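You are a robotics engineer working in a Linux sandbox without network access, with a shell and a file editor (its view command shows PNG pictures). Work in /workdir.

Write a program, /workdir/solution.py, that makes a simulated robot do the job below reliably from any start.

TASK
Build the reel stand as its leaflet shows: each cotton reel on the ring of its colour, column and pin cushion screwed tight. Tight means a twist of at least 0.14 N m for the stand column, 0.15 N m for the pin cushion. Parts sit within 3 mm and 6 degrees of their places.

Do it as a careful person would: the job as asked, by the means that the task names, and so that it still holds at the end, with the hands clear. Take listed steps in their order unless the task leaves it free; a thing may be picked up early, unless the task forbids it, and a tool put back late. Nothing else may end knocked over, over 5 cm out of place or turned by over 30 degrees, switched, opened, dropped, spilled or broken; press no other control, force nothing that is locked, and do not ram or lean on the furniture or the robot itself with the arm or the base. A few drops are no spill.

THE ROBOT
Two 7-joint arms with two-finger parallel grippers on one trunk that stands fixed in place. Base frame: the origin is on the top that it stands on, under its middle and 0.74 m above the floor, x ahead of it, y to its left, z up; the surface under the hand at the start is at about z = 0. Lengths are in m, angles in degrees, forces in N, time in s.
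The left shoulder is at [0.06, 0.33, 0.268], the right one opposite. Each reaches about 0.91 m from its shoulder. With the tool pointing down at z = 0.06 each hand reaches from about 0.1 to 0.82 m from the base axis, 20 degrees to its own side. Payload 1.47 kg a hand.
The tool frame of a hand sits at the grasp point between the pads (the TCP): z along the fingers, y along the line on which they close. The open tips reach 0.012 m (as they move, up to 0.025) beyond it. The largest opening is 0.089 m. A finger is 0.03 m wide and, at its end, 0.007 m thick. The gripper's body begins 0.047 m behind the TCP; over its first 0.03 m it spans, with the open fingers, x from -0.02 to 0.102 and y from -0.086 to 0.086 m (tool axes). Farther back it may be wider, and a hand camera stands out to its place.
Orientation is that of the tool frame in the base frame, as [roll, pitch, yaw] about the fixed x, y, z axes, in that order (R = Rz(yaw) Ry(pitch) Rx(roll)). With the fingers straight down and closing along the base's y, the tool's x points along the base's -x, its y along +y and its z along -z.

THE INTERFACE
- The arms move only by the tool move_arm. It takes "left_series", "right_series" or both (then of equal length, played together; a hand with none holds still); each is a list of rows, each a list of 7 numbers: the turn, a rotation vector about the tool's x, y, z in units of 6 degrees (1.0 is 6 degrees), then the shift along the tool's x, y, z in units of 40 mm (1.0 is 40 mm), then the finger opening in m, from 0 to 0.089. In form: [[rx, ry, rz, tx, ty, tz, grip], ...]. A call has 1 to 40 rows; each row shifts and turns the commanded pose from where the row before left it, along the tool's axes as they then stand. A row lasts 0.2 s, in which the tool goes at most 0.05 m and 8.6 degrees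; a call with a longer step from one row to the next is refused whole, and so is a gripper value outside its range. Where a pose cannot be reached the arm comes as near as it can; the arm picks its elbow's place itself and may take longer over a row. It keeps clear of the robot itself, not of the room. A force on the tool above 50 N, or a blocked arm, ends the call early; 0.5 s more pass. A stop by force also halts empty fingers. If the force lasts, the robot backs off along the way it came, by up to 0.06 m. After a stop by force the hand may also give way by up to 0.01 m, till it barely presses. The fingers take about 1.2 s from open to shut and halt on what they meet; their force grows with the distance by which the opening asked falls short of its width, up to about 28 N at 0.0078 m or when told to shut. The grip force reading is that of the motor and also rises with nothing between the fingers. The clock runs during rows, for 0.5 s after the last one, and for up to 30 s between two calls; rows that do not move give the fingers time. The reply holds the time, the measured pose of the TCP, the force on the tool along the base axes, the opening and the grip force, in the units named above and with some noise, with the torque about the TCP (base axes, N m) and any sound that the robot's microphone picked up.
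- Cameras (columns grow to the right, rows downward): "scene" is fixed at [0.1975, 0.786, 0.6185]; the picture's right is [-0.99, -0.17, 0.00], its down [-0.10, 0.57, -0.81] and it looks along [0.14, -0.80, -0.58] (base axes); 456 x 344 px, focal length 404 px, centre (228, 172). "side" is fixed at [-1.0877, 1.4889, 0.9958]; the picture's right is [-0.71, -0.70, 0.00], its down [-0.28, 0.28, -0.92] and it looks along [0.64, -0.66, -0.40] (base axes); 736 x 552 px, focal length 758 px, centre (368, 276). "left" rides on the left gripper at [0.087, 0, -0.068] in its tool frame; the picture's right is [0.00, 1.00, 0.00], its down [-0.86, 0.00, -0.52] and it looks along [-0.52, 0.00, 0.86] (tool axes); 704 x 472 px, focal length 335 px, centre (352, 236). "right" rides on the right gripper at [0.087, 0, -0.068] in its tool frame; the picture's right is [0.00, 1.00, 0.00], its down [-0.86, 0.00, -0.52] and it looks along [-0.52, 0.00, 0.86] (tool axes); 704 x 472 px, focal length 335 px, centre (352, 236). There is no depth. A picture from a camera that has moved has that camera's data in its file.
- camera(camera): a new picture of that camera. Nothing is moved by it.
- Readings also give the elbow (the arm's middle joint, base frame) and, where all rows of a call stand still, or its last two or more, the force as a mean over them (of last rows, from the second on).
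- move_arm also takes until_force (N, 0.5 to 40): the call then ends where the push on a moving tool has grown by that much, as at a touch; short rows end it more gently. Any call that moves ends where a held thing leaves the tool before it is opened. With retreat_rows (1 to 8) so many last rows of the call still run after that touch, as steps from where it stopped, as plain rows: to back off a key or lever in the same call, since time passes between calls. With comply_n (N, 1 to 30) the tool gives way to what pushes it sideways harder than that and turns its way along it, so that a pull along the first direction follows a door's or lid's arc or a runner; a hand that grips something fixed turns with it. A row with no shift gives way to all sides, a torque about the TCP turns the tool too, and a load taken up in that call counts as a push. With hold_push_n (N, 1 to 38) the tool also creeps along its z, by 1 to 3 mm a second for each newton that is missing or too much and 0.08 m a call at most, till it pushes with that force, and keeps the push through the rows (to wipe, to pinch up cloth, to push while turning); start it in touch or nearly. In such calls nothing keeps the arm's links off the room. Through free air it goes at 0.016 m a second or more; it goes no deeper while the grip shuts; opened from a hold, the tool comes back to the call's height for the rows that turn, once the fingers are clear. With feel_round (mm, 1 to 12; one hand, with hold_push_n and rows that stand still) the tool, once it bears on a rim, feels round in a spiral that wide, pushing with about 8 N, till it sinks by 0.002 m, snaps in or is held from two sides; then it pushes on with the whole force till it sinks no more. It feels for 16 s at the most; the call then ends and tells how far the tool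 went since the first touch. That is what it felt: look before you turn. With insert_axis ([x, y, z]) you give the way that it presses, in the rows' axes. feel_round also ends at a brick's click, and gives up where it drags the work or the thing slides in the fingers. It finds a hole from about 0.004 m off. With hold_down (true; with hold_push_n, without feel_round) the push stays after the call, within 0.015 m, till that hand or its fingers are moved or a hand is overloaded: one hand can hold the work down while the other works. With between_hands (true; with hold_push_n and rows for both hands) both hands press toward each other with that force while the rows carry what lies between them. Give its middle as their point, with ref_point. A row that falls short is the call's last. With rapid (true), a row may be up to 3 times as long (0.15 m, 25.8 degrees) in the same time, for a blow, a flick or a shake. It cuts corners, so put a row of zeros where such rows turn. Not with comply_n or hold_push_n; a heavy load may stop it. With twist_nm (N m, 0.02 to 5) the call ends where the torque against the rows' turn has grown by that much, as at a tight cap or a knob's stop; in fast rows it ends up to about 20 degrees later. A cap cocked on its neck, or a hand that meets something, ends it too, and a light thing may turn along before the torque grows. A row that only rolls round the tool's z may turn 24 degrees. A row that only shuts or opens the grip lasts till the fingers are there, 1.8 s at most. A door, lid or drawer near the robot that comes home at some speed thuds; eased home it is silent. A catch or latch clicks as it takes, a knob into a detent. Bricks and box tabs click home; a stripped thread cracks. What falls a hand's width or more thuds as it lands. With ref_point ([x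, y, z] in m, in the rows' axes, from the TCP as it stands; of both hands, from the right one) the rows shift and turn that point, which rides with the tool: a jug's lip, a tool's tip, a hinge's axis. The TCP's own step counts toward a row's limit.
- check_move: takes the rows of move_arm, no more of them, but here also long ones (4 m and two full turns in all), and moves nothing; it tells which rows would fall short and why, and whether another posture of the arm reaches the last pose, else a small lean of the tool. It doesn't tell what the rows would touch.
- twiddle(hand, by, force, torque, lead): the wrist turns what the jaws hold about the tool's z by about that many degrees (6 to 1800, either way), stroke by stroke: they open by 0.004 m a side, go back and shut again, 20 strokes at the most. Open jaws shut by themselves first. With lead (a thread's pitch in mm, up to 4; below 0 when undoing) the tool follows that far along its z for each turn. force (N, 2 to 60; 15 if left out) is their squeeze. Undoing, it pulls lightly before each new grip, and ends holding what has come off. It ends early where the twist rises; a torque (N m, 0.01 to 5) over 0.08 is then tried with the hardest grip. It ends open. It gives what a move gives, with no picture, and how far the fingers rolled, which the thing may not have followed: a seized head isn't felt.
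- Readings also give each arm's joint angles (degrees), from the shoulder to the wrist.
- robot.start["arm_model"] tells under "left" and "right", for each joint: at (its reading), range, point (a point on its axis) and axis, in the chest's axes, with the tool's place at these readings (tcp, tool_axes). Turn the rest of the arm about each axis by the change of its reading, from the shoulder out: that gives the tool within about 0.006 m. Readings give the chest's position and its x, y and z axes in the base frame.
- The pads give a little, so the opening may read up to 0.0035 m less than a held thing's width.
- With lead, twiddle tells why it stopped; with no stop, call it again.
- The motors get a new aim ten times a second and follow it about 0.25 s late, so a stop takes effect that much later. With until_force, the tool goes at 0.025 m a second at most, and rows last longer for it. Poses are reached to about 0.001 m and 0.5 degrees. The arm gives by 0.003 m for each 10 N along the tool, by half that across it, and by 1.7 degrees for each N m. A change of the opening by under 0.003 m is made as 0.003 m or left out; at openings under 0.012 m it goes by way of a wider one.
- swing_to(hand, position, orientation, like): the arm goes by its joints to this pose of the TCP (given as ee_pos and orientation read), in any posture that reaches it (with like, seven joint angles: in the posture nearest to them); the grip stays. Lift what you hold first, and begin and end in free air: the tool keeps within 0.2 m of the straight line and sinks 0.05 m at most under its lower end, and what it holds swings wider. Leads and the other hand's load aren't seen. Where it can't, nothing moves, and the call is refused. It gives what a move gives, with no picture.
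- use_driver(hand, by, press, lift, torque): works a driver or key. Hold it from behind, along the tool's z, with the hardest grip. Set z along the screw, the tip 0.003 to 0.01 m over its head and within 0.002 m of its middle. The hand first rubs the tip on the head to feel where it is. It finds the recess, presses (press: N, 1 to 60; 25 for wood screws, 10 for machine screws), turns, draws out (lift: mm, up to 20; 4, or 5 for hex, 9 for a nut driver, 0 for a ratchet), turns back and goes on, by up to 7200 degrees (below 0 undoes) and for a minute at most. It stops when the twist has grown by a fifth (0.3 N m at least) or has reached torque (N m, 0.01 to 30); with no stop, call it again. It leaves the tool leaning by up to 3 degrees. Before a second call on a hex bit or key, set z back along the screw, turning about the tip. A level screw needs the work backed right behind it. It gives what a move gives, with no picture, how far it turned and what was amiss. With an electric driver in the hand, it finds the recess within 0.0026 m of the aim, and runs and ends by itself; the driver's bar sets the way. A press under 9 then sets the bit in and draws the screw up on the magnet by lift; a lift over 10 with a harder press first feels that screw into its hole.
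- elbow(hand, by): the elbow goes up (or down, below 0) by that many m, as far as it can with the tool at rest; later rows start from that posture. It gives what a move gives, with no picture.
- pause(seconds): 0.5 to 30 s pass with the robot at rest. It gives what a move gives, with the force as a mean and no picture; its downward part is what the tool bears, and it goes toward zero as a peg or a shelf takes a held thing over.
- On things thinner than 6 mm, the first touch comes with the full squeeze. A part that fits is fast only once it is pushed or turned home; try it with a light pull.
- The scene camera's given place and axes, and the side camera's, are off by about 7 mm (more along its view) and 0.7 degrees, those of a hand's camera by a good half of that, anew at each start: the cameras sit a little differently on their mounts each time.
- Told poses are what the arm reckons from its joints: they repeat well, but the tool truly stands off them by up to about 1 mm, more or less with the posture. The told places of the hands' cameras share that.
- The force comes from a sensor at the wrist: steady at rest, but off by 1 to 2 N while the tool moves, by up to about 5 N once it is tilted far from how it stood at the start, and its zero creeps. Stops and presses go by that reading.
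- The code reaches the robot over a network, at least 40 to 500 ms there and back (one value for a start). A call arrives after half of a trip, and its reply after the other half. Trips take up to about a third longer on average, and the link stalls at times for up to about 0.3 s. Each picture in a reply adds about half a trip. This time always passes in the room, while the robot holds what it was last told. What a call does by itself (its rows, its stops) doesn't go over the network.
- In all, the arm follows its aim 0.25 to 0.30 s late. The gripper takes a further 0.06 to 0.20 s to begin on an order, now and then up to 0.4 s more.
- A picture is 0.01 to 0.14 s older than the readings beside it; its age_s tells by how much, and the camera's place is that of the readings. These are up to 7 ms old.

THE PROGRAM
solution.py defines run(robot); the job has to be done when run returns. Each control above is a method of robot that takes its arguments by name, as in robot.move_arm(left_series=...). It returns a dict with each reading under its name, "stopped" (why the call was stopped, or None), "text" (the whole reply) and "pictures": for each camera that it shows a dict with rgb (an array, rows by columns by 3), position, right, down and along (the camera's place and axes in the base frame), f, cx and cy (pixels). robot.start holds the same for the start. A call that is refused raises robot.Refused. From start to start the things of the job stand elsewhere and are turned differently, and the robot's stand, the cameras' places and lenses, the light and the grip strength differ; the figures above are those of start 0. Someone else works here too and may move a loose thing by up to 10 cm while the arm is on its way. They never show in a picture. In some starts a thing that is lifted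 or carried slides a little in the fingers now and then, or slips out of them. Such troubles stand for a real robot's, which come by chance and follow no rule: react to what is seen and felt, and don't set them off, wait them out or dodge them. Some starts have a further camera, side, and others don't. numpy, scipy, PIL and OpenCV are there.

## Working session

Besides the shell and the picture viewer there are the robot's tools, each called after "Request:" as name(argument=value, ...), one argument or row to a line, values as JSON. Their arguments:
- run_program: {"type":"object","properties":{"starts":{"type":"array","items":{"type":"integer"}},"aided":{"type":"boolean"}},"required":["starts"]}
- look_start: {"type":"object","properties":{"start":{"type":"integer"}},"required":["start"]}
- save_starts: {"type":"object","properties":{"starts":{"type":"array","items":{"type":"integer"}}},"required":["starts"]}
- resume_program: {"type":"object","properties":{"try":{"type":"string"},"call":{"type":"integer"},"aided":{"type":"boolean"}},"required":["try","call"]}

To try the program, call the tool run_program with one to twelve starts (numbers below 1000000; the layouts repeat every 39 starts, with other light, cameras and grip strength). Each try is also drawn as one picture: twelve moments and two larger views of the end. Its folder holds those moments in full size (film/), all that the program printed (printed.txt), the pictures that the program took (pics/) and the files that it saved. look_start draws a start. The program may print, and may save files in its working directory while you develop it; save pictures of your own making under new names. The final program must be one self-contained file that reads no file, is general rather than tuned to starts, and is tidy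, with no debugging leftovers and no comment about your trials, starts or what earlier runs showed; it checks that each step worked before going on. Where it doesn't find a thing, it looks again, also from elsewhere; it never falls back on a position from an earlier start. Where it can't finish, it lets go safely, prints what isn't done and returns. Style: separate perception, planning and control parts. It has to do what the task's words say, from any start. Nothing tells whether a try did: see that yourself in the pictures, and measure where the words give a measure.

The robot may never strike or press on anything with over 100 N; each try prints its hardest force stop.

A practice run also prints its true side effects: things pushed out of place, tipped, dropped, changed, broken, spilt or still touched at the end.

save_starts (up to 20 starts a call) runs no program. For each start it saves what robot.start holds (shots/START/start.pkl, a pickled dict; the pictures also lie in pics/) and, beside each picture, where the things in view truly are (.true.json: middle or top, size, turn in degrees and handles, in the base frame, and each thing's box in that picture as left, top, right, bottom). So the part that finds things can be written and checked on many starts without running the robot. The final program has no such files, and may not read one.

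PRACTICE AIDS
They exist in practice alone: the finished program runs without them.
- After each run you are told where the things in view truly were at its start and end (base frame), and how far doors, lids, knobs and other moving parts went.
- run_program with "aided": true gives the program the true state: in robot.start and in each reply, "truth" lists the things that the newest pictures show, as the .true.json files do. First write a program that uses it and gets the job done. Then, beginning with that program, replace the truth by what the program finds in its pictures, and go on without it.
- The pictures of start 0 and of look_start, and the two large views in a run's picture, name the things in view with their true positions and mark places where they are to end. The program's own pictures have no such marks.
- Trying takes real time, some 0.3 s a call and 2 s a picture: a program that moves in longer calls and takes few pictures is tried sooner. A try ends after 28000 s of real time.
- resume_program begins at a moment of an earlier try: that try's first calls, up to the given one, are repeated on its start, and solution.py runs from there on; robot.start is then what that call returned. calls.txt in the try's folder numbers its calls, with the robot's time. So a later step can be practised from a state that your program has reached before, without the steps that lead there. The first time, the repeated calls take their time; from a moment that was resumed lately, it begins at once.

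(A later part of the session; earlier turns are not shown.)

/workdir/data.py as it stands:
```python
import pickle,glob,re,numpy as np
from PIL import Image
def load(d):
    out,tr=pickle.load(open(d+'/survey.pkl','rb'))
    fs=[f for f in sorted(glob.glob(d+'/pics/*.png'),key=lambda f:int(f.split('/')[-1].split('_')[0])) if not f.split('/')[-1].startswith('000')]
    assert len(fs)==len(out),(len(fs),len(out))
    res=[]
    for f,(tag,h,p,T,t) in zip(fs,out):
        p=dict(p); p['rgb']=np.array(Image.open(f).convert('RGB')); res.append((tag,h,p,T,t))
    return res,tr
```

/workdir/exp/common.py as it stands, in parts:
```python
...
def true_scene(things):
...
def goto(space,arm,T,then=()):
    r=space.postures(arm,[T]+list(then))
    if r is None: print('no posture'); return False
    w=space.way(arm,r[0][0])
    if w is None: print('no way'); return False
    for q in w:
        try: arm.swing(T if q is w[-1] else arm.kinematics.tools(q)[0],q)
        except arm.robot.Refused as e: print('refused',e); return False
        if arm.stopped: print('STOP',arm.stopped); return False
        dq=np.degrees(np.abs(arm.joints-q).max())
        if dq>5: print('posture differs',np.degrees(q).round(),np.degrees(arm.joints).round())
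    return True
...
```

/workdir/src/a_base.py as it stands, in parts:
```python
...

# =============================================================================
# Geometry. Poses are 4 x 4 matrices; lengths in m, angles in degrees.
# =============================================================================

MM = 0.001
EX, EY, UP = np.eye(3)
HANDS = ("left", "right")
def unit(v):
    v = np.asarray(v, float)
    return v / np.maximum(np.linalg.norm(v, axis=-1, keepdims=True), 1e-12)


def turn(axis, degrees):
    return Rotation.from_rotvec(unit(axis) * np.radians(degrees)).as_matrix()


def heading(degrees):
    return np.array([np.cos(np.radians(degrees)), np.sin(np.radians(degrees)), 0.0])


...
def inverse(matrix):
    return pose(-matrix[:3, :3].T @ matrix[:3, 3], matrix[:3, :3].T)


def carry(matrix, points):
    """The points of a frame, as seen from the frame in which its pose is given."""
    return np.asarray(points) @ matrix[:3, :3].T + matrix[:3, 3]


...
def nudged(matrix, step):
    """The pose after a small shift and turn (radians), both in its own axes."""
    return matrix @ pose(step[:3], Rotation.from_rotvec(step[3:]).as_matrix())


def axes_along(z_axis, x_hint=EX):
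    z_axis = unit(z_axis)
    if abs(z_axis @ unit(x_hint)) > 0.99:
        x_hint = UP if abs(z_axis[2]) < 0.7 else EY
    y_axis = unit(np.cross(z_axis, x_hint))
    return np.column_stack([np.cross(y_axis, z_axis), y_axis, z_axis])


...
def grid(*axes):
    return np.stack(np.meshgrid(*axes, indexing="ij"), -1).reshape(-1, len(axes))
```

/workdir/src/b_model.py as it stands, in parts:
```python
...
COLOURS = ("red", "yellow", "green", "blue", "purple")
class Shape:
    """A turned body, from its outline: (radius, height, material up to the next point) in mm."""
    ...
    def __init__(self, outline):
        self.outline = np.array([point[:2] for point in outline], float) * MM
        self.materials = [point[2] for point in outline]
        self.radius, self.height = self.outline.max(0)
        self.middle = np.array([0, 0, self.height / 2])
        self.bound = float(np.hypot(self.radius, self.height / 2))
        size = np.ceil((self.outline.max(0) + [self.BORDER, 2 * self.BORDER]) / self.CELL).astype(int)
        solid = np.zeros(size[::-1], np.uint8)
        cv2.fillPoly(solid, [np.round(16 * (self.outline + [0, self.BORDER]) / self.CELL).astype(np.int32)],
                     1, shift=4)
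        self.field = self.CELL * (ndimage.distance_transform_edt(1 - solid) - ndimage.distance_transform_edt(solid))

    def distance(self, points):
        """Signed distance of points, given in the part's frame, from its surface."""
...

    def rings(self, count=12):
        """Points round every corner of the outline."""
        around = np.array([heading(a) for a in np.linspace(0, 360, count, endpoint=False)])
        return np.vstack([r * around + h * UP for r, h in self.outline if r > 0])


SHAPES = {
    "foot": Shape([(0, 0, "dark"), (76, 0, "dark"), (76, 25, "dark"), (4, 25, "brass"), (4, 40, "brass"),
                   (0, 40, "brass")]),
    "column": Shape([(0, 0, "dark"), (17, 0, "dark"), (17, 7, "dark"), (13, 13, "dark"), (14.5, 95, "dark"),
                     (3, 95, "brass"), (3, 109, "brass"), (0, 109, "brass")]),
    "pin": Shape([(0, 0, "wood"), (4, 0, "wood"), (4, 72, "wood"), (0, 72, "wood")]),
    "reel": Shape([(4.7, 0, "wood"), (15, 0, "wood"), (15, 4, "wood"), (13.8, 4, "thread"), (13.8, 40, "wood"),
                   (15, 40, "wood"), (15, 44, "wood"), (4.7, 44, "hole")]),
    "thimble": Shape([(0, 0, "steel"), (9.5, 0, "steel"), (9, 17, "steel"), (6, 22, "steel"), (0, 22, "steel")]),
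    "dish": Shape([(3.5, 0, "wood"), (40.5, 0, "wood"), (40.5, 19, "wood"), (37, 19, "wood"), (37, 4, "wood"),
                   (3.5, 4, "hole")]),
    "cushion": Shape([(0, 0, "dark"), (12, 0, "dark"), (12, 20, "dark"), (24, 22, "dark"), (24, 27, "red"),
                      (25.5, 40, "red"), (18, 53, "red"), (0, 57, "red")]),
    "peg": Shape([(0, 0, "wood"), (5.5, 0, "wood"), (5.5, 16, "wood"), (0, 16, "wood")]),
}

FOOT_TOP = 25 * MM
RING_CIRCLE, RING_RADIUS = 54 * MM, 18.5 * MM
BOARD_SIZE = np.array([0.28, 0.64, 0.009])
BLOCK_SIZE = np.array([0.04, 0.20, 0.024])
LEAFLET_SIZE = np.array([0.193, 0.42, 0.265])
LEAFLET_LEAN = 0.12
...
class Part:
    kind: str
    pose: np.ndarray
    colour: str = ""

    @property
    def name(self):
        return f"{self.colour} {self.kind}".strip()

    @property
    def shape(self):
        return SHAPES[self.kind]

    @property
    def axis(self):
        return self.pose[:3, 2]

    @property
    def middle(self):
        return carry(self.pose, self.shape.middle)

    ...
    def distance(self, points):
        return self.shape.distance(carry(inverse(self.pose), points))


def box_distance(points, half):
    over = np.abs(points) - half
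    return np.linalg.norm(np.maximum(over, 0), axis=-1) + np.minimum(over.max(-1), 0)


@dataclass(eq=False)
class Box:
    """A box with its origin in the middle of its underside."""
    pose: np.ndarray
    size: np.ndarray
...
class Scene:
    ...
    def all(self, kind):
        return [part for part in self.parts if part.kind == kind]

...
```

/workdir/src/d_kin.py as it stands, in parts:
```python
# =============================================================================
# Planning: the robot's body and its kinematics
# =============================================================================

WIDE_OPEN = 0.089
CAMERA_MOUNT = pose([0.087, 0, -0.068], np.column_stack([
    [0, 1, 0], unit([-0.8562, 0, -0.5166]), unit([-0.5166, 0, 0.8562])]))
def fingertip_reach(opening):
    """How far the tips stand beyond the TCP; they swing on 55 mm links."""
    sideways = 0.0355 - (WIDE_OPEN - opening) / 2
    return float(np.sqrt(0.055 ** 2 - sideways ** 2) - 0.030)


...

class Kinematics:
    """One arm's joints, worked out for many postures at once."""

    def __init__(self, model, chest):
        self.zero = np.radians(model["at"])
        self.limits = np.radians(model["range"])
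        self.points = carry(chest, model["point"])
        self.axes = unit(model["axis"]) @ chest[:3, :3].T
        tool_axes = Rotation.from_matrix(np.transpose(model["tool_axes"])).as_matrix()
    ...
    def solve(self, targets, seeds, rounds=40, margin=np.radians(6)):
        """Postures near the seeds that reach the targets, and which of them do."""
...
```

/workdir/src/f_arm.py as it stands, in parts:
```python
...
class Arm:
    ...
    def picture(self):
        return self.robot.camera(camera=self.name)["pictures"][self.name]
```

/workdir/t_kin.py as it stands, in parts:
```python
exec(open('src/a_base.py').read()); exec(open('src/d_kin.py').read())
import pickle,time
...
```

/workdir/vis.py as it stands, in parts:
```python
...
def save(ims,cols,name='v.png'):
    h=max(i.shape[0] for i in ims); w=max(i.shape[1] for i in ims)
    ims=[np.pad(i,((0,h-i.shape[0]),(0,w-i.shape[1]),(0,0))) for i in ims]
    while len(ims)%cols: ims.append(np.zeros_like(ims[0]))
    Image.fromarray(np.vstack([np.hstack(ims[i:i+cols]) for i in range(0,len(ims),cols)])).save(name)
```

View /workdir/v.png

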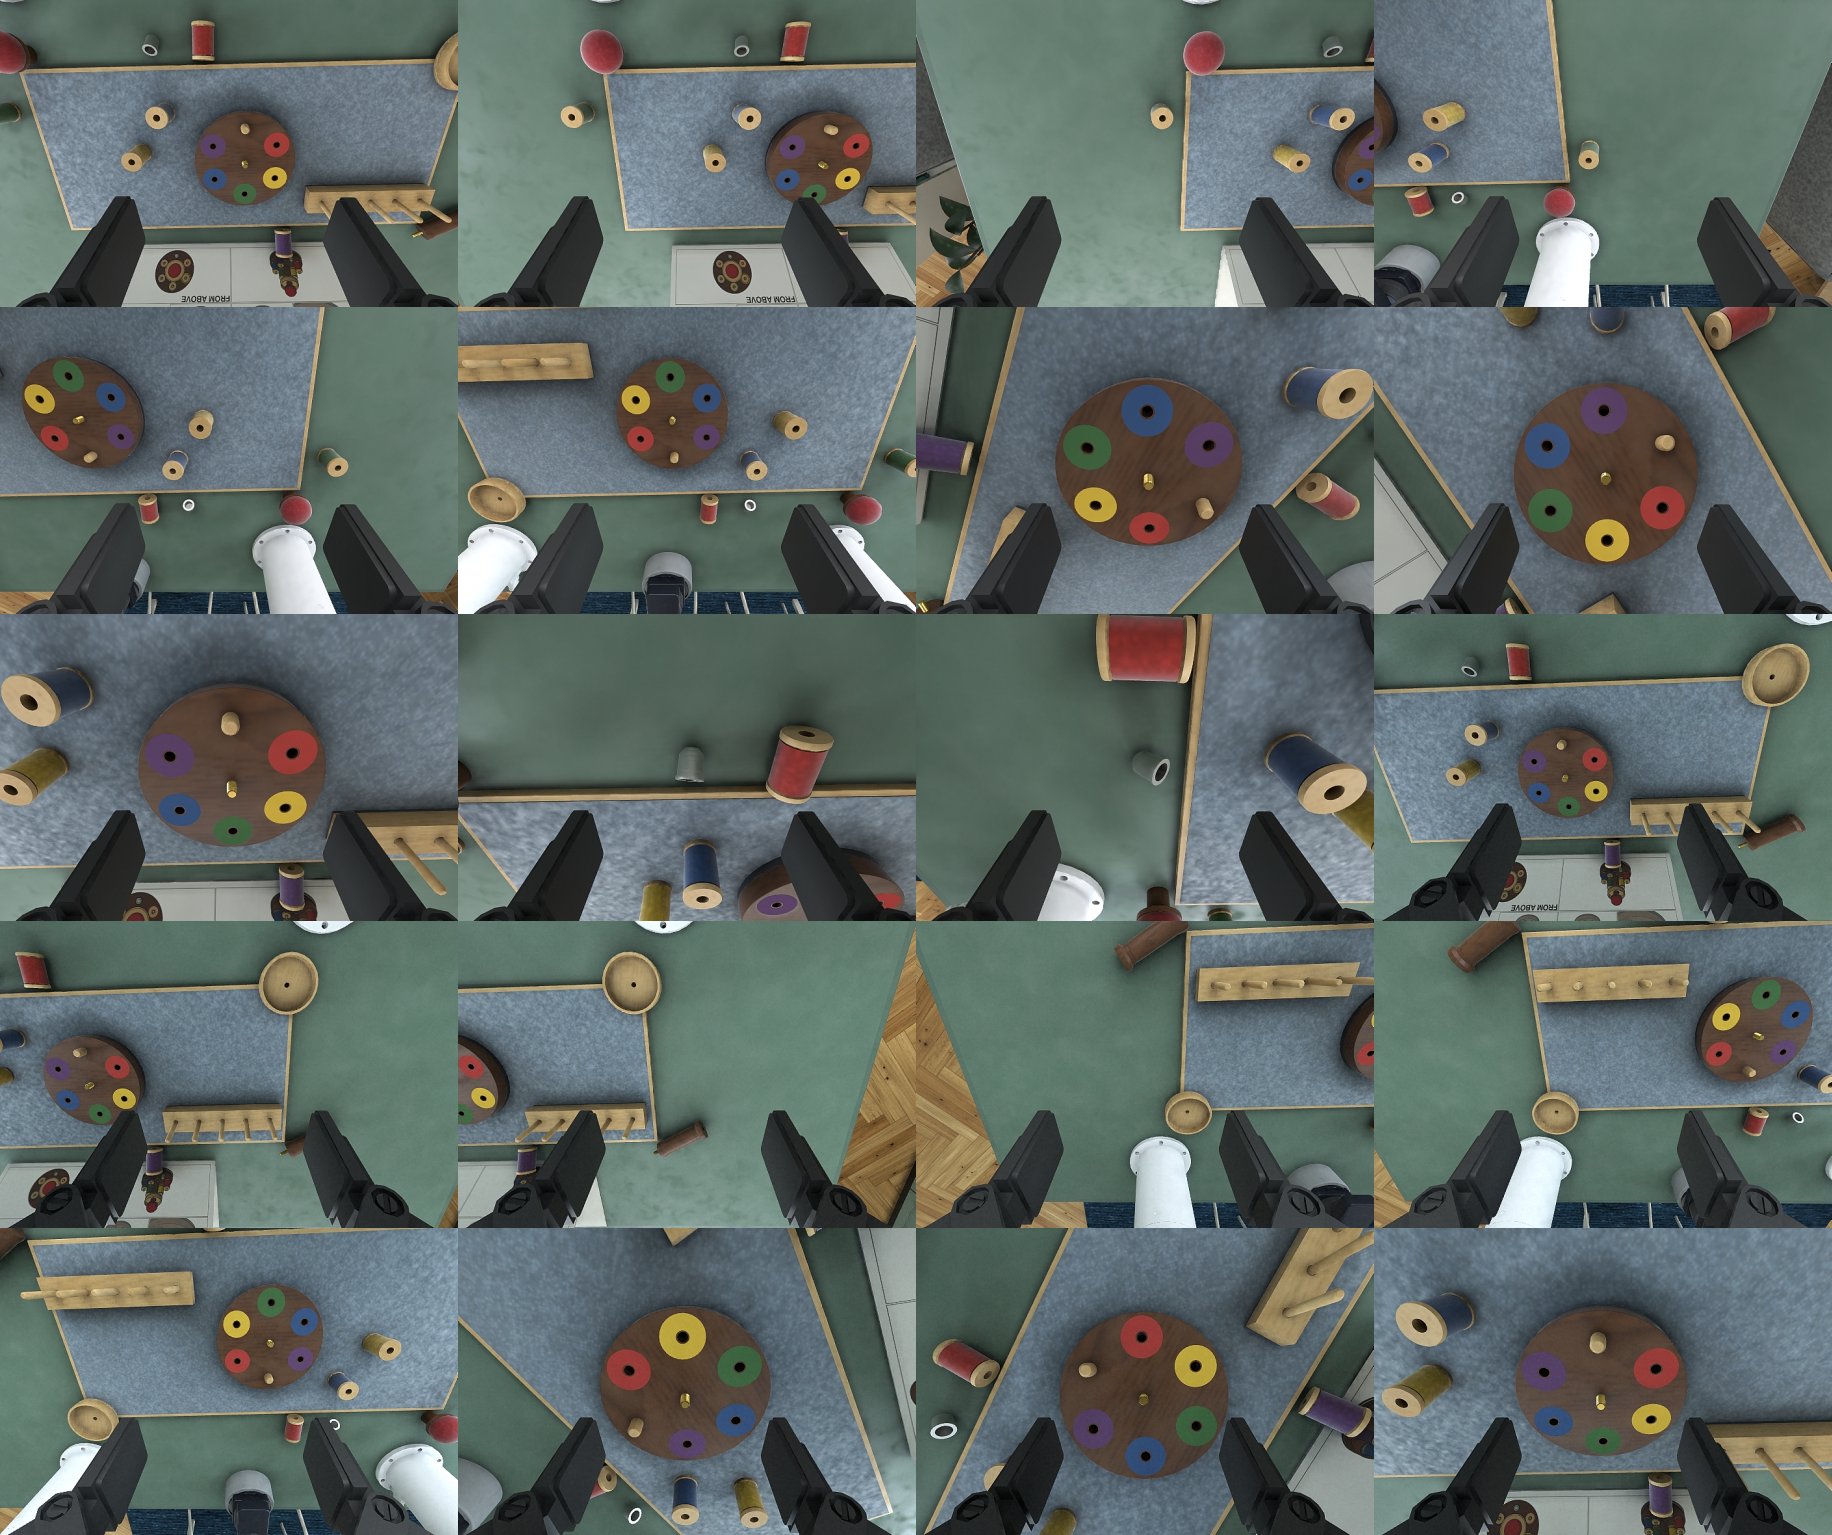

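```bash
cd /workdir; python3 - <<'E'
import re
s=open('src/d_kin.py').read()
a=s.index('WIDE_OPEN = 0.089'); b=s.index('class Kinematics')
hand=s[a:b]
open('src/d_kin.py','w').write(s[:a].replace("the robot's body and its kinematics","kinematics")+s[b:])
open('src/b0_hand.py','w').write('''# =============================================================================
# The hand, in its tool frame
# =============================================================================

'''+hand.rstrip()+'\n')
E
mv src/b_model.py src/b1_model.py
cat > src/c1_edges.py <<'E'
# =============================================================================
# Perception: fitting a thing's outline to the edges in pictures
# =============================================================================

@dataclass
class Edges:
    """Points of a thing where a picture should show an edge."""
    points: np.ndarray
    tangents: np.ndarray
    inward: np.ndarray
    material: np.ndarray

    def __getitem__(self, keep):
        return Edges(*(values[keep] for values in vars(self).values()))

    @staticmethod
    def join(pieces):
        return Edges(*(np.concatenate(values) for values in zip(*(vars(piece).values() for piece in pieces))))


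def spokes(radius, spacing):
    angles = np.linspace(0, 2 * np.pi, int(np.clip(2 * np.pi * radius / spacing, 12, 120)), endpoint=False)
    return np.column_stack([np.cos(angles), np.sin(angles), 0 * angles])


def circle_edges(centre, radius, material, spacing=3 * MM):
    out = spokes(radius, spacing)
    return Edges(centre + radius * out, np.cross(UP, out), -out, np.full(len(out), MATERIALS.index(material)))


def turned_edges(part, eye, spacing=2 * MM):
    """Silhouette, rims and material borders of a turned part, seen from a point of its own frame."""
    shape, pieces = part.shape, []
    corners, runs, normals = shape.outline, shape.runs, shape.normals
    materials = [MATERIALS.index(name) for name in part.materials]
    off_axis, azimuth = max(np.hypot(eye[0], eye[1]), 1e-6), np.arctan2(eye[1], eye[0])
    for k, (radius, height) in enumerate(corners):
        if normals[k, 0] > 0.1:
            count = max(1, int(np.linalg.norm(runs[k]) / spacing))
            r, h = (corners[k] + (np.arange(count)[:, None] + 0.5) / count * runs[k]).T
            cosine = (r - normals[k, 1] / normals[k, 0] * (eye[2] - h)) / off_axis
            r, h, swing = r[abs(cosine) < 1], h[abs(cosine) < 1], np.arccos(cosine[abs(cosine) < 1])
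            for side in (-1, 1):
                out = np.column_stack([np.cos(azimuth + side * swing), np.sin(azimuth + side * swing), 0 * r])
                pieces.append(Edges(r[:, None] * out + h[:, None] * UP, unit(runs[k, 0] * out + runs[k, 1] * UP),
                                    -normals[k, 0] * out - normals[k, 1] * UP, np.full(len(r), materials[k])))
        if radius > 0:
            out = spokes(radius, spacing)
            points = radius * out + height * UP
            below, above = (((n[0] * out + n[1] * UP) * (eye - points)).sum(1) > 0 for n in normals[[k - 1, k]])
            keep = below ^ above if materials[k - 1] == materials[k] else below | above
            use_above = above & ~(below & (materials[k - 1] < materials[k]))
            into = np.where(use_above[:, None], runs[k], -runs[k - 1])
            pieces.append(Edges(points, np.cross(UP, out), unit(into[:, :1] * out + into[:, 1:] * UP),
                                np.where(use_above, materials[k], materials[k - 1]))[keep])
    edges = Edges.join(pieces)
    ray = edges.points[:, None] + np.geomspace(MM, 2 * shape.bound, 20)[:, None] * unit(eye - edges.points)[:, None]
    return edges[shape.distance(ray).min(1) > -0.5 * MM]


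def ring_place(colour):
    """The middle of a coloured ring in the foot's frame."""
    return RING_CIRCLE * heading(RING_BEARINGS[colour]) + FOOT_TOP * UP


def foot_edges(_foot, _eye):
    return Edges.join([circle_edges(ring_place(colour), RING_RADIUS, colour) for colour in COLOURS])


def line_edges(start, end, inward, material, spacing=5 * MM):
    points = np.linspace(start, end, int(np.linalg.norm(np.subtract(end, start)) / spacing) + 2)[1:-1]
    return Edges(points, np.tile(unit(np.subtract(end, start)), (len(points), 1)),
                 np.tile(inward, (len(points), 1)), np.full(len(points), MATERIALS.index(material)))


def find_edges(view, body, edges, reach):
    """Search across each expected edge, up to reach pixels: its normal, offset and strength."""
    points = carry(body, edges.points)
    pixels = view.project(points)
    along = unit(view.project(points + 0.1 * MM * edges.tangents @ body[:3, :3].T) - pixels)
    normals = along @ [[0, 1], [-1, 0]]
    inward = view.project(points + 0.1 * MM * edges.inward @ body[:3, :3].T) - pixels
    normals *= np.where((normals * inward).sum(1, keepdims=True) > 0, -1, 1)
    step = 0.5 if reach <= 4 else 1.0
    half = int(2 / step)
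    offsets = np.arange(-reach - 2, reach + 2 + step / 2, step)
    probes = pixels[:, None] + offsets[:, None] * normals[:, None]
    colours = sum(view.sample(view.colours, probes + k * along[:, None]) for k in (-1, 0, 1)) / 3
    chances = np.take_along_axis(view.chances(probes), edges.material[:, None, None], 2)[..., 0]
    count = len(offsets) - 2 * half

    def fall(values, span):
        return sum(values[:, half - k:half - k + count] - values[:, half + k:half + k + count]
                   for k in range(1, span + 1)) / span

    contrast = np.linalg.norm(fall(colours, half // 2), axis=-1)
    offsets = offsets[half:-half]
    merit = np.sqrt(contrast) * (0.35 + fall(chances, half)) * np.exp(-0.5 * (offsets / reach) ** 2)
    peaks = np.zeros_like(contrast, bool)
    peaks[:, 1:-1] = (contrast[:, 1:-1] >= contrast[:, :-2]) & (contrast[:, 1:-1] > contrast[:, 2:])
    best = np.clip(np.where(peaks, merit, -1).argmax(1), 1, count - 2)
    rows = np.arange(len(best))
    before, here, after = (contrast[rows, best + k] for k in (-1, 0, 1))
    fine = np.clip(0.5 * (before - after) / np.minimum(before - 2 * here + after, -1e-6), -0.5, 0.5)
    strength = np.clip(merit[rows, best] / 4, 0, 1) * peaks[rows, best]
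    return normals, offsets[best] + step * fine, strength


def visible_edges(view, thing, body, outline, occluders):
    eye = carry(inverse(body), view.eye)
    edges = outline(thing, eye)
    return edges[view.sees(carry(body, edges.points), occluders)]


def edge_equations(view, body, edges, reach):
    """Pixel offsets to the edges found, their weights, and their derivatives by body and camera."""
    normals, offsets, strength = find_edges(view, body, edges, reach)
    local = carry(inverse(view.pose) @ body, edges.points)
    by_point = view.focal / local[:, 2:] * np.column_stack([normals, -(normals * local[:, :2]).sum(1) / local[:, 2]])
    in_body = by_point @ (view.pose[:3, :3].T @ body[:3, :3])
    by_body = np.hstack([in_body, np.cross(edges.points, in_body)])
    by_camera = -np.hstack([by_point, np.cross(local, by_point)])
    return offsets, strength, by_body, by_camera


@dataclass
class Fit:
    pose: np.ndarray
    support: float
    count: int


def fit_outline(views, thing, outline, spread, reaches=(8, 5, 3, 2, 2), occluders=(), camera=None):
    """Move a thing until its outline lies on the edges in the views.

    spread is how far it may be off: six figures in its own axes, in mm and degrees.
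    With a camera, that camera's mount is corrected along with it."""
    units = np.repeat([MM, np.radians(1)], 3)
    sigma = np.concatenate([np.maximum(spread, 1e-3) * units, np.repeat([8, 0.7], 3) * units])[:12 if camera else 6]
    body, total = thing.pose, np.zeros(len(sigma))
    for reach in reaches:
        seen = [(view, visible_edges(view, thing, body, outline, occluders)) for view in views]
        rows = [edge_equations(view, body, edges, reach) for view, edges in seen if len(edges.points)]
        if not rows:
            return Fit(body, 0.0, 0)
        offsets, strength, by_body, by_camera = (np.concatenate(column) for column in zip(*rows))
        jacobian = np.hstack([by_body, by_camera]) if camera else by_body
        step = np.zeros(len(sigma))
        for scale in np.geomspace(reach, max(0.5, reach / 5), 6):
            weights = 0.5 * strength / (1 + ((offsets - jacobian @ step) / scale) ** 2) ** 2
            step = np.linalg.solve((jacobian.T * weights) @ jacobian + np.diag(sigma ** -2),
                                   (jacobian.T * weights) @ offsets - total / sigma ** 2)
        total += step
        body = nudged(body, step[:6])
        if camera:
            camera.mount = nudged(camera.mount, step[6:])
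    support = strength * (np.abs(offsets - jacobian @ step) < 0.9)
    return Fit(body, float(support.mean()), len(support))
E
cat > src/c0_view.py <<'E'
# =============================================================================
# Perception: pictures and the materials in them
# =============================================================================

MATERIALS = ("wood", "red", "yellow", "green", "blue", "purple", "brass", "dark", "steel", "hole",
             "table", "felt", "white")


@dataclass
class Camera:
    """What is known of a hand's camera."""
    mount: np.ndarray


class View:
    """One picture from a hand's camera."""

    def __init__(self, picture, camera, tool, opening):
        self.camera, self.tool, self.opening = camera, tool, opening
        self.focal, self.centre = picture["f"], np.array([picture["cx"], picture["cy"]])
        self.rgb = picture["rgb"]
        self.size = np.array(self.rgb.shape[1::-1])
        smooth = cv2.GaussianBlur(self.rgb.astype(np.float32), (0, 0), 0.7)
        self.colours = smooth @ np.float32([[0.33, 1.2, 0.6], [0.33, -1.2, 0.6], [0.33, 0, -1.2]])

    @property
    def pose(self):
        return self.tool @ self.camera.mount

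    @property
    def eye(self):
        return self.pose[:3, 3]

    def project(self, points):
        local = carry(inverse(self.pose), points)
        return self.focal * local[..., :2] / np.maximum(local[..., 2:], MM) + self.centre

    @staticmethod
    def sample(image, pixels):
        flat = (pixels.reshape(-1, 2) - 0.5).astype(np.float32)
        rows = np.resize(flat, (len(flat) // 1024 + 1, 1024, 2))
        values = cv2.remap(image, rows, None, cv2.INTER_LINEAR, borderMode=cv2.BORDER_REPLICATE)
        return values.reshape(rows.shape[0] * 1024, -1)[:len(flat)].reshape(pixels.shape[:-1] + (-1,))

    def chances(self, pixels):
        return np.zeros(pixels.shape[:-1]+(len(MATERIALS),))

    def sees(self, points, occluders=()):
        """Which points lie in the picture, hidden neither by the fingers nor by the occluders."""
        pixels = self.project(points)
        seen = ((pixels > 4) & (pixels < self.size - 4)).all(-1)
        local, eye = carry(inverse(self.tool), points), self.camera.mount[:3, 3]
        for low, high in finger_boxes(self.opening):
            seen &= ~ray_hits_box(eye, local, low, high)
        for thing in occluders:
            seen[seen] = ~thing.hides(self.eye, points[seen])
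        return seen
E
cat >> src/b0_hand.py <<'E'


def finger_boxes(opening):
    """Opposite corners of the boxes that hide things from the hand's camera."""
    for low, high in (([-16, 0.3, -44], [16, 15, 1.5]), ([-16, 2, -85], [16, 50, -38])):
        corners = np.array([low, high]) * MM + [0, opening / 2, fingertip_reach(opening)]
        yield corners
        yield np.sort(corners * [1, -1, 1], axis=0)
E
cat >> src/a_base.py <<'E'


def ray_hits_box(start, ends, low, high):
    run = ends - start
    run = np.where(np.abs(run) < 1e-9, 1e-9, run)
    first, second = (low - start) / run, (high - start) / run
    enters, leaves = np.minimum(first, second).max(-1), np.maximum(first, second).min(-1)
    return (enters < leaves) & (enters < 1) & (leaves > 0)
E
python3 - <<'E'
s=open('/workdir/src/b1_model.py').read()
s=s.replace('''        self.radius, self.height = self.outline.max(0)
''','''        self.runs = np.roll(self.outline, -1, 0) - self.outline
        self.normals = unit(self.runs @ [[0, -1], [1, 0]])
        self.radius, self.height = self.outline.max(0)
''')
s=s.replace('''        self.field = self.CELL * (ndimage.distance_transform_edt(1 - solid) - ndimage.distance_transform_edt(solid))
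''','''        self.field = self.CELL * (ndimage.distance_transform_edt(1 - solid) - ndimage.distance_transform_edt(solid)
                                  + solid)
''')
s=s.replace('''RING_CIRCLE, RING_RADIUS = 54 * MM, 18.5 * MM
''','''RING_CIRCLE, RING_RADIUS = 54 * MM, 18.6 * MM
RING_BEARINGS = {"green": 0, "yellow": 60, "red": 120, "purple": 240, "blue": 300}
PEG_BEARING = 180
''')
s=s.replace('''    @property
    def axis(self):''','''    @property
    def materials(self):
        return [self.colour if name == "thread" else name for name in self.shape.materials]

    @property
    def axis(self):''')
s=s.replace('''        return self.shape.distance(carry(inverse(self.pose), points))
''','''        return self.shape.distance(carry(inverse(self.pose), points))

    def hides(self, eye, points):
        """Which points lie behind the part for the eye."""
        hidden = np.zeros(len(points), bool)
        rays, ranges = unit(points - eye), np.linalg.norm(points - eye, axis=1)
        nearest = rays @ (self.middle - eye)
        near = np.linalg.norm(eye + nearest[:, None] * rays - self.middle, axis=1) < self.shape.bound
        depths = np.minimum(nearest[near, None] + np.linspace(-1, 1, 24) * self.shape.bound, ranges[near, None] - 3 * MM)
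        hidden[near] = self.distance(eye + depths[..., None] * rays[near, None]).min(1, initial=1) < 0.5 * MM
        return hidden
''')
open('/workdir/src/b1_model.py','w').write(s)
E
cat > lib.py <<'E'
import glob
for _f in sorted(glob.glob('/workdir/src/*.py'))+['/workdir/exp/common.py']: exec(compile(open(_f).read(),_f,'exec'))
from vis import save
from data import load
def overlay(view,things,pad=12,size=360,outline=None,body=None):
    """crop around things[0] with its model edges"""
    E=[carry(t.pose,visible_edges(view,t,t.pose,outline or (foot_edges if t.kind=='foot' else turned_edges),()).points) for t in things]
    if not len(E[0]): return np.zeros((size,size,3),np.uint8)
    uv=view.project(E[0]); c=(uv.min(0)+uv.max(0))/2; r=(uv.max(0)-uv.min(0)).max()/2+pad; k=size/(2*r)
    M=np.array([[k,0,k*(r-c[0]+0.5)-0.5],[0,k,k*(r-c[1]+0.5)-0.5]])
    im=cv2.warpAffine(view.rgb,M,(size,size),flags=cv2.INTER_CUBIC)
    for e in E:
        for p in (view.project(e)-c+r)*k-0.5: cv2.circle(im,tuple(np.round(p*16).astype(int).tolist()),14,(0,255,255),-1,cv2.LINE_AA,4)
    return im
E
cat > m3.py <<'E'
from lib import *
o,tr=pickle.load(open('runs/006_start7/close.pkl','rb'))
cams={h:Camera(CAMERA_MOUNT) for h in HANDS}
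V=[(t,h,View(p,cams[h],T,0.089)) for t,h,p,T in o]
for h in HANDS:
    foot=Part('foot',pose([0.296,0.035,0.009],turn(UP,1)))
    f=fit_outline([v for t,hh,v in V if t=='foot' and hh==h],foot,foot_edges,[10,10,5,2,2,5],(14,12,8,5,3,2,2),camera=cams[h])
    print(h,f.pose[:3,2:].T,f.support,(cams[h].mount-CAMERA_MOUNT)[:3,3]*1000)
foot.pose=f.pose
def P(k,c,a=UP,col=''): return Part(k,pose(np.array(c),axes_along(a)),col)
things={'thimble':P('thimble',[0.306,-0.123,0.009]),'reel':P('reel',[0.167,-0.204,0.009],col='green'),'cushion':P('cushion',[0.301,0.174,0.009]),'dish':P('dish',[0.201,0.139,0.009]),'pin':P('pin',[0.368,0.241,0.013]),
 'column':P('column',np.array([0.277,0.26,0.025])-0.0545*heading(250),heading(250))}
ims=[]
for k,t in things.items():
    vs=[v for tag,h,v in V if tag==k]
    if k=='cushion': vs+=[v for tag,h,v in V if tag=='dish']
    if k=='column': vs+=[v for tag,h,v in V if tag=='dish' or tag=='pin'][1::2]
    f=fit_outline(vs,t,turned_edges,[2,2,1,0.5,0.5,0]); print(k,(f.pose-t.pose)[:3,3]*1000,f.support); t.pose=f.pose
    ims+=[overlay(v,[t],size=450) for v in vs[:2]]
save(ims,4)
E
python3 m3.py
```

```text
left [[-0.0005 -0.0019  1.    ]
 [ 0.2958  0.0347  0.0096]] 0.5352469846933389 [ 6.439   1.1307 -4.6203]
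right [[-0.0001  0.0001  1.    ]
 [ 0.2962  0.0345  0.0106]] 0.5392711014283079 [-2.4484  0.278  -1.635 ]
thimble [ 0.2714 -0.4545  0.0554] 0.2589325477636056
reel [-0.0876 -0.3232  0.2856] 0.3144879392071451
cushion [ 0.0143 -0.1125 -0.7678] 0.20666452041853542
dish [ 0.9781 -0.4345 -0.1845] 0.310484647329094
pin [-0.8018 -0.3566 -0.3724] 0.2306578451807769
column [-0.0341  0.1663 -1.1889] 0.13412446219925575
```

View /workdir/v.png

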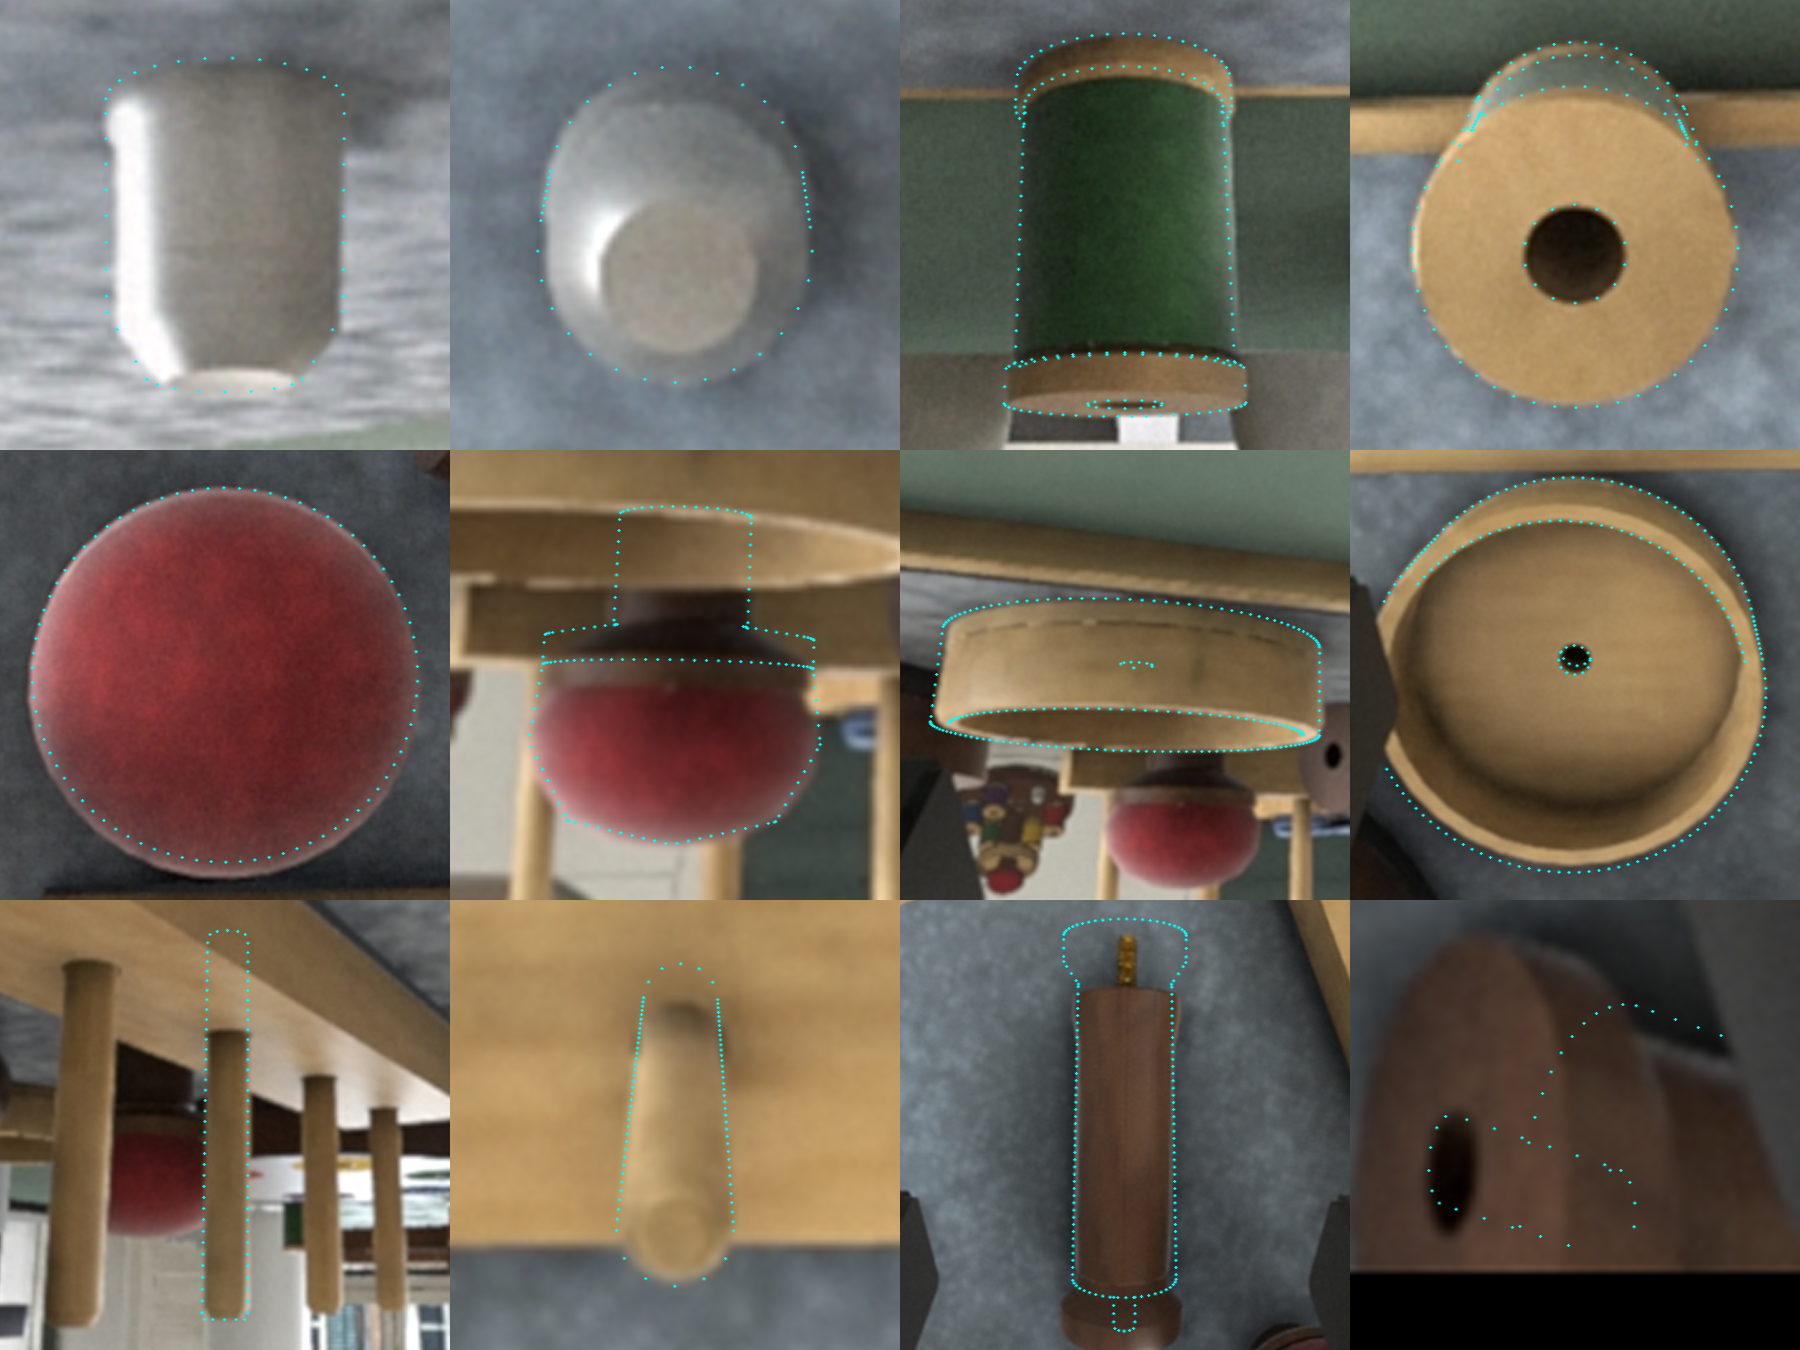

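```bash
cd /workdir; python3 - <<'E'
s=open('src/b1_model.py').read()
a=s.index('SHAPES = {'); b=s.index('FOOT_TOP =')
s=s[:a]+'''SHAPES = {
    "foot": Shape([(0, 0, "dark"), (76, 0, "dark"), (76, 25, "dark"), (3.5, 25, "brass"), (3.5, 39, "brass"),
                   (0, 39, "brass")]),
    "peg": Shape([(0, 0, "wood"), (5.5, 0, "wood"), (5.5, 14, "wood"), (4, 16, "wood"), (0, 16, "wood")]),
    "column": Shape([(0, 14, "hole"), (3.8, 14, "hole"), (3.8, 0, "dark"), (16.4, 0, "dark"), (16.4, 7, "dark"),
                     (13, 12.5, "dark"), (13, 80, "dark"), (14, 89, "dark"), (14, 95, "dark"), (2.6, 95, "brass"),
                     (2.6, 109, "brass"), (0, 109, "brass")]),
    "pin": Shape([(0, 0, "wood"), (2.8, 0, "wood"), (4, 1.8, "wood"), (4, 70.2, "wood"), (2.8, 72, "wood"),
                  (0, 72, "wood")]),
    "reel": Shape([(4.6, 0, "wood"), (14.8, 0, "wood"), (14.8, 4.6, "thread"), (14.2, 5.6, "thread"),
                   (14.2, 38.4, "thread"), (14.8, 39.4, "wood"), (14.8, 44, "wood"), (4.6, 44, "hole")]),
    "thimble": Shape([(0, 17, "hole"), (6, 17, "hole"), (6, 0, "steel"), (9.3, 0, "steel"), (8.2, 18.5, "steel"),
                      (5, 22, "steel"), (0, 22, "steel")]),
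    "dish": Shape([(3.3, 0, "wood"), (39.8, 0, "wood"), (39.8, 19, "wood"), (36.6, 19, "wood"), (36, 4, "wood"),
                   (3.3, 4, "hole")]),
    "cushion": Shape([(0, 12, "hole"), (3, 12, "hole"), (3, 0, "dark"), (11.5, 0, "dark"), (11.5, 20, "dark"),
                      (23.3, 28, "dark"), (23.3, 32.5, "red"), (25.4, 39, "red"), (24.6, 45, "red"),
                      (20, 51.5, "red"), (11, 55.8, "red"), (0, 57, "red")]),
}

'''+s[b:]
s=s.replace('''    def rings(self, count=12):''','''    def skin(self, spacing):
        """Evenly spread surface points, their normals and the outline segments that they lie on."""
        points, normals, segments = [], [], []
        for k, (corner, run, normal) in enumerate(zip(self.outline, self.runs, self.normals)):
            length = np.linalg.norm(run)
            count = int(round(2 * np.pi * (corner[0] + run[0] / 2) * length / spacing ** 2))
            area = (np.arange(count) + 0.5) / max(count, 1)
            share = area if abs(run[0]) < 1e-6 else \\
                (np.sqrt(corner[0] ** 2 + area * ((corner[0] + run[0]) ** 2 - corner[0] ** 2)) - corner[0]) / run[0]
            angles = 2.39996 * np.arange(count) + k
            out = np.column_stack([np.cos(angles), np.sin(angles), 0 * angles])
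            radii, heights = (corner + share[:, None] * run).T
            points.append(radii[:, None] * out + heights[:, None] * UP)
            normals.append(normal[0] * out + normal[1] * UP)
            segments.append(np.full(count, k))
        return np.vstack(points), np.vstack(normals), np.concatenate(segments)

    def rings(self, count=12):''')
open('src/b1_model.py','w').write(s)
s=open('src/c1_edges.py').read()
s=s.replace('''            keep = below ^ above if materials[k - 1] == materials[k] else below | above
''','''            ridge = runs[k] @ normals[k - 1] < -0.7 * np.linalg.norm(runs[k])
            keep = below | above if ridge or materials[k - 1] != materials[k] else below ^ above
''')
open('src/c1_edges.py','w').write(s)
E
cat > col1.py <<'E'
from lib import *
import sys
S=[]
for d in sorted(glob.glob('runs/007_*')):
    data,tr=load(d); sc=true_scene(tr)
    cams={h:Camera(CAMERA_MOUNT) for h in HANDS}
    V=[(t,h,View(p,cams[h],T,0.089)) for t,h,p,T,_ in data]
    ft=[t for t in tr if 'foot' in t['name']][0]
    for h in HANDS:
        foot=Part('foot',pose(np.array(ft['centre'])-[0,0,0.0205],turn(UP,ft['yaw']+90)))
        vs=[v for t,hh,v in V if t!='thimble' and hh==h]
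        f=fit_outline([v for t,hh,v in V if t=='survey' and hh==h],foot,foot_edges,[2,2,2,4,4,2],(14,12,8,5),camera=cams[h]); foot.pose=f.pose
        f=fit_outline(vs,foot,foot_edges,[10,10,5,2,2,5],(8,5,3,2,2),camera=cams[h])
        print(d,h,f.pose[:3,2:].T.ravel(),round(f.support,2),((cams[h].mount-CAMERA_MOUNT)[:3,3]*1000).round(1))
    foot.pose=f.pose; sc.parts=[foot]+[p for p in sc.parts if p.kind!='foot']
    for iv,(tag,h,v) in enumerate(V):
        def add(m,X,occ):
            X=X[v.sees(X,occ)]
            if len(X): S.append((d,iv,h,m,v.sample(cv2.GaussianBlur(v.rgb.astype(np.float32),(0,0),0.7),v.project(X))))
        G=grid(np.arange(0.14,0.48,0.01),np.arange(-0.5,0.45,0.01),[0.0]); loc=carry(inverse(sc.board.pose),G); dd=(np.abs(loc[:,:2])-[0.14,0.32]).max(1)
        far=np.min([np.linalg.norm(G[:,:2]-p.middle[:2],axis=1)-p.shape.bound for p in sc.parts],0)>0.005
        add('table',G[(dd>0.015)&far&(sc.leaflet.distance(G)>0.01)],sc.parts); add('felt',G[(dd<-0.015)&far&(sc.block.distance(G)>0.03)]+[0,0,0.009],sc.parts)
        for c in COLOURS: add('ring'+c,carry(foot.pose,ring_place(c)+0.012*spokes(0.012,0.003)),sc.parts[1:])
        add('dark',carry(foot.pose,FOOT_TOP*UP+0.024*spokes(0.024,0.003)),sc.parts[1:])
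        for i,p in enumerate(sc.parts):
            if p.tilt<1 and p.kind in('reel','cushion','thimble','dish'):
                X,N,K=p.shape.skin(0.003); X=carry(p.pose,X); N=N@p.pose[:3,:3].T
                ok=((N*unit(v.eye-X)).sum(1)>0.3)&~p.hides(v.eye,X)
                for m in set(p.shape.materials):
                    add(m+(str(i) if m=='thread' else ''),X[ok&(np.array(p.shape.materials)[K]==m)],[q for q in sc.parts if q is not p])
pickle.dump(S,open('S.pkl','wb'))
E
python3 col1.py; cat > col2.py <<'E'
import pickle,numpy as np,cv2
S=pickle.load(open('S.pkl','rb'))
def feat(c):
    l=np.log(c+8); return np.stack([l[...,0]-l[...,1],l[...,2]-l[...,1],l.mean(-1)],-1)
import collections
for d in sorted(set(s[0] for s in S))[:4]:
    for m in ('table','felt'):
        print(d[-2:],m,' '.join('%d,%d,%d'%tuple(np.median(feat(s[4]),0)*[100,100,10]) for s in S if s[0]==d and s[3]==m))
im=np.full((900,1100,3),255,np.uint8)
for d,iv,h,m,c in S:
    ref=[np.median(feat(s[4]),0) for s in S if s[0]==d and s[1]==iv and s[3]=='felt']
    if not ref: continue
    f=feat(c[::3])-ref[0]
    for x,col in zip(f,c[::3]):
        col=(255,0,255) if m=='steel' else (0,200,0) if m=='table' else (0,0,0) if m=='felt' else tuple(int(k) for k in np.clip(col*1.3,0,255))
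        cv2.circle(im,(int(350+x[0]*450),int(250-x[1]*400)),1,col,-1)
cv2.imwrite('v.png',im[...,::-1])
E
python3 col2.py
```

```text
runs/007_start39 left [-0.113   0.0079  0.9936  0.1941  0.0353  0.0108] 0.57 [-1.2 -1.6  5.5]
runs/007_start39 right [-0.1117  0.0027  0.9937  0.1945  0.0361  0.0084] 0.5 [ 4.6  5.  -0.3]
runs/007_start42 left [ 0.0001 -0.0006  1.      0.3391 -0.0743  0.0101] 0.56 [ 3.6  3.4 -2.9]
runs/007_start42 right [ 0.0003 -0.0034  1.      0.3388 -0.075   0.0099] 0.51 [-0.1  0.9  1.1]
runs/007_start45 left [ 0.0018 -0.0033  1.      0.3358 -0.0178  0.0093] 0.57 [ 0.3  3.1 -5.4]
runs/007_start45 right [ 0.0021 -0.0011  1.      0.3347 -0.0182  0.0099] 0.55 [-6.4 -3.6  7.6]
runs/007_start54 left [-0.0008 -0.0018  1.      0.3418 -0.0679  0.0099] 0.5 [-1.9 -1.3  4.3]
runs/007_start54 right [ 0.0024  0.0009  1.      0.341  -0.0687  0.0096] 0.49 [-0.2 -1.1  7.1]
runs/007_start57 left [-0.0013  0.0018  1.      0.3244  0.0422  0.0105] 0.64 [-3.  -4.4 -0.4]
runs/007_start57 right [0.0023 0.0012 1.     0.3231 0.0428 0.0104] 0.56 [-1.4  1.3 -4.9]
runs/007_start76 left [ 0.0051 -0.0044  1.      0.25   -0.0134  0.0095] 0.47 [-5.5  0.5  4.8]
runs/007_start76 right [ 0.0005 -0.003   1.      0.2513 -0.013   0.01  ] 0.54 [ 1.6 -0.4 -4.2]
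39 table -8,-10,48 -10,-11,48 -12,-14,47 -13,-14,47 -12,-13,47 -10,-11,48 -12,-16,43 -10,-14,44 -8,-14,44 -6,-8,49 -13,-16,45 -10,-17,45 -12,-18,45 -12,-18,45 -12,-19,45 -12,-19,45 -11,-18,46 -10,-17,46 -9,-20,42 -7,-17,46
39 felt -5,3,47 -5,4,47 -5,3,47 -5,3,48 -5,4,47 -5,3,47 -5,3,47 -5,3,47 -3,2,48 -4,3,47 -4,3,48 -5,1,49 -4,1,49 -4,0,49 -4,0,49 -5,1,49 -5,1,49 -4,1,49 -4,1,48 -3,0,50
42 table -16,-11,45 -14,-8,47 -16,-10,46 -17,-10,46 -15,-9,47 -16,-11,44 -17,-11,45 -16,-11,45 -19,-9,47 -18,-9,48 -17,-8,47 -19,-9,47 -19,-9,48 -19,-9,46 -19,-8,47 -19,-8,46
42 felt -8,7,47 -8,8,48 -8,8,47 -8,8,46 -8,8,46 -8,7,47 -8,7,47 -8,8,46 -7,7,46 -8,8,46 -8,8,46 -10,10,49 -10,9,49 -10,9,48 -10,9,49 -10,9,49 -11,10,48 -10,9,49 -11,10,48 -10,9,49
45 table -17,-9,46 -17,-8,48 -18,-9,48 -19,-10,47 -18,-9,47 -18,-11,46 -19,-11,46 -18,-11,45 -16,-9,46 -16,-7,47 -22,-10,46 -22,-10,47 -22,-9,47 -23,-10,46 -23,-10,47 -23,-10,47 -22,-9,46 -22,-9,44
45 felt -11,8,48 -11,8,48 -11,8,49 -11,8,48 -11,8,47 -11,8,48 -10,7,47 -11,8,47 -10,7,47 -9,6,49 -9,7,49 -15,9,48 -15,9,48 -14,8,48 -14,8,48 -15,8,48 -15,9,49 -14,8,48 -15,9,47 -14,8,48
54 table -14,-13,44 -13,-10,45 -14,-12,45 -15,-12,45 -14,-11,46 -14,-13,44 -14,-14,43 -14,-14,42 -13,-16,44 -12,-16,44 -12,-15,45 -12,-16,44 -13,-17,45 -13,-17,44 -12,-16,44 -11,-17,43
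54 felt -7,5,46 -8,6,45 -8,6,46 -8,6,46 -7,6,47 -7,5,46 -6,5,47 -7,6,45 -7,5,46 -5,3,46 -5,2,46 -4,2,46 -4,2,46 -5,2,46 -5,3,46 -4,2,47 -5,3,46 -4,2,47
```

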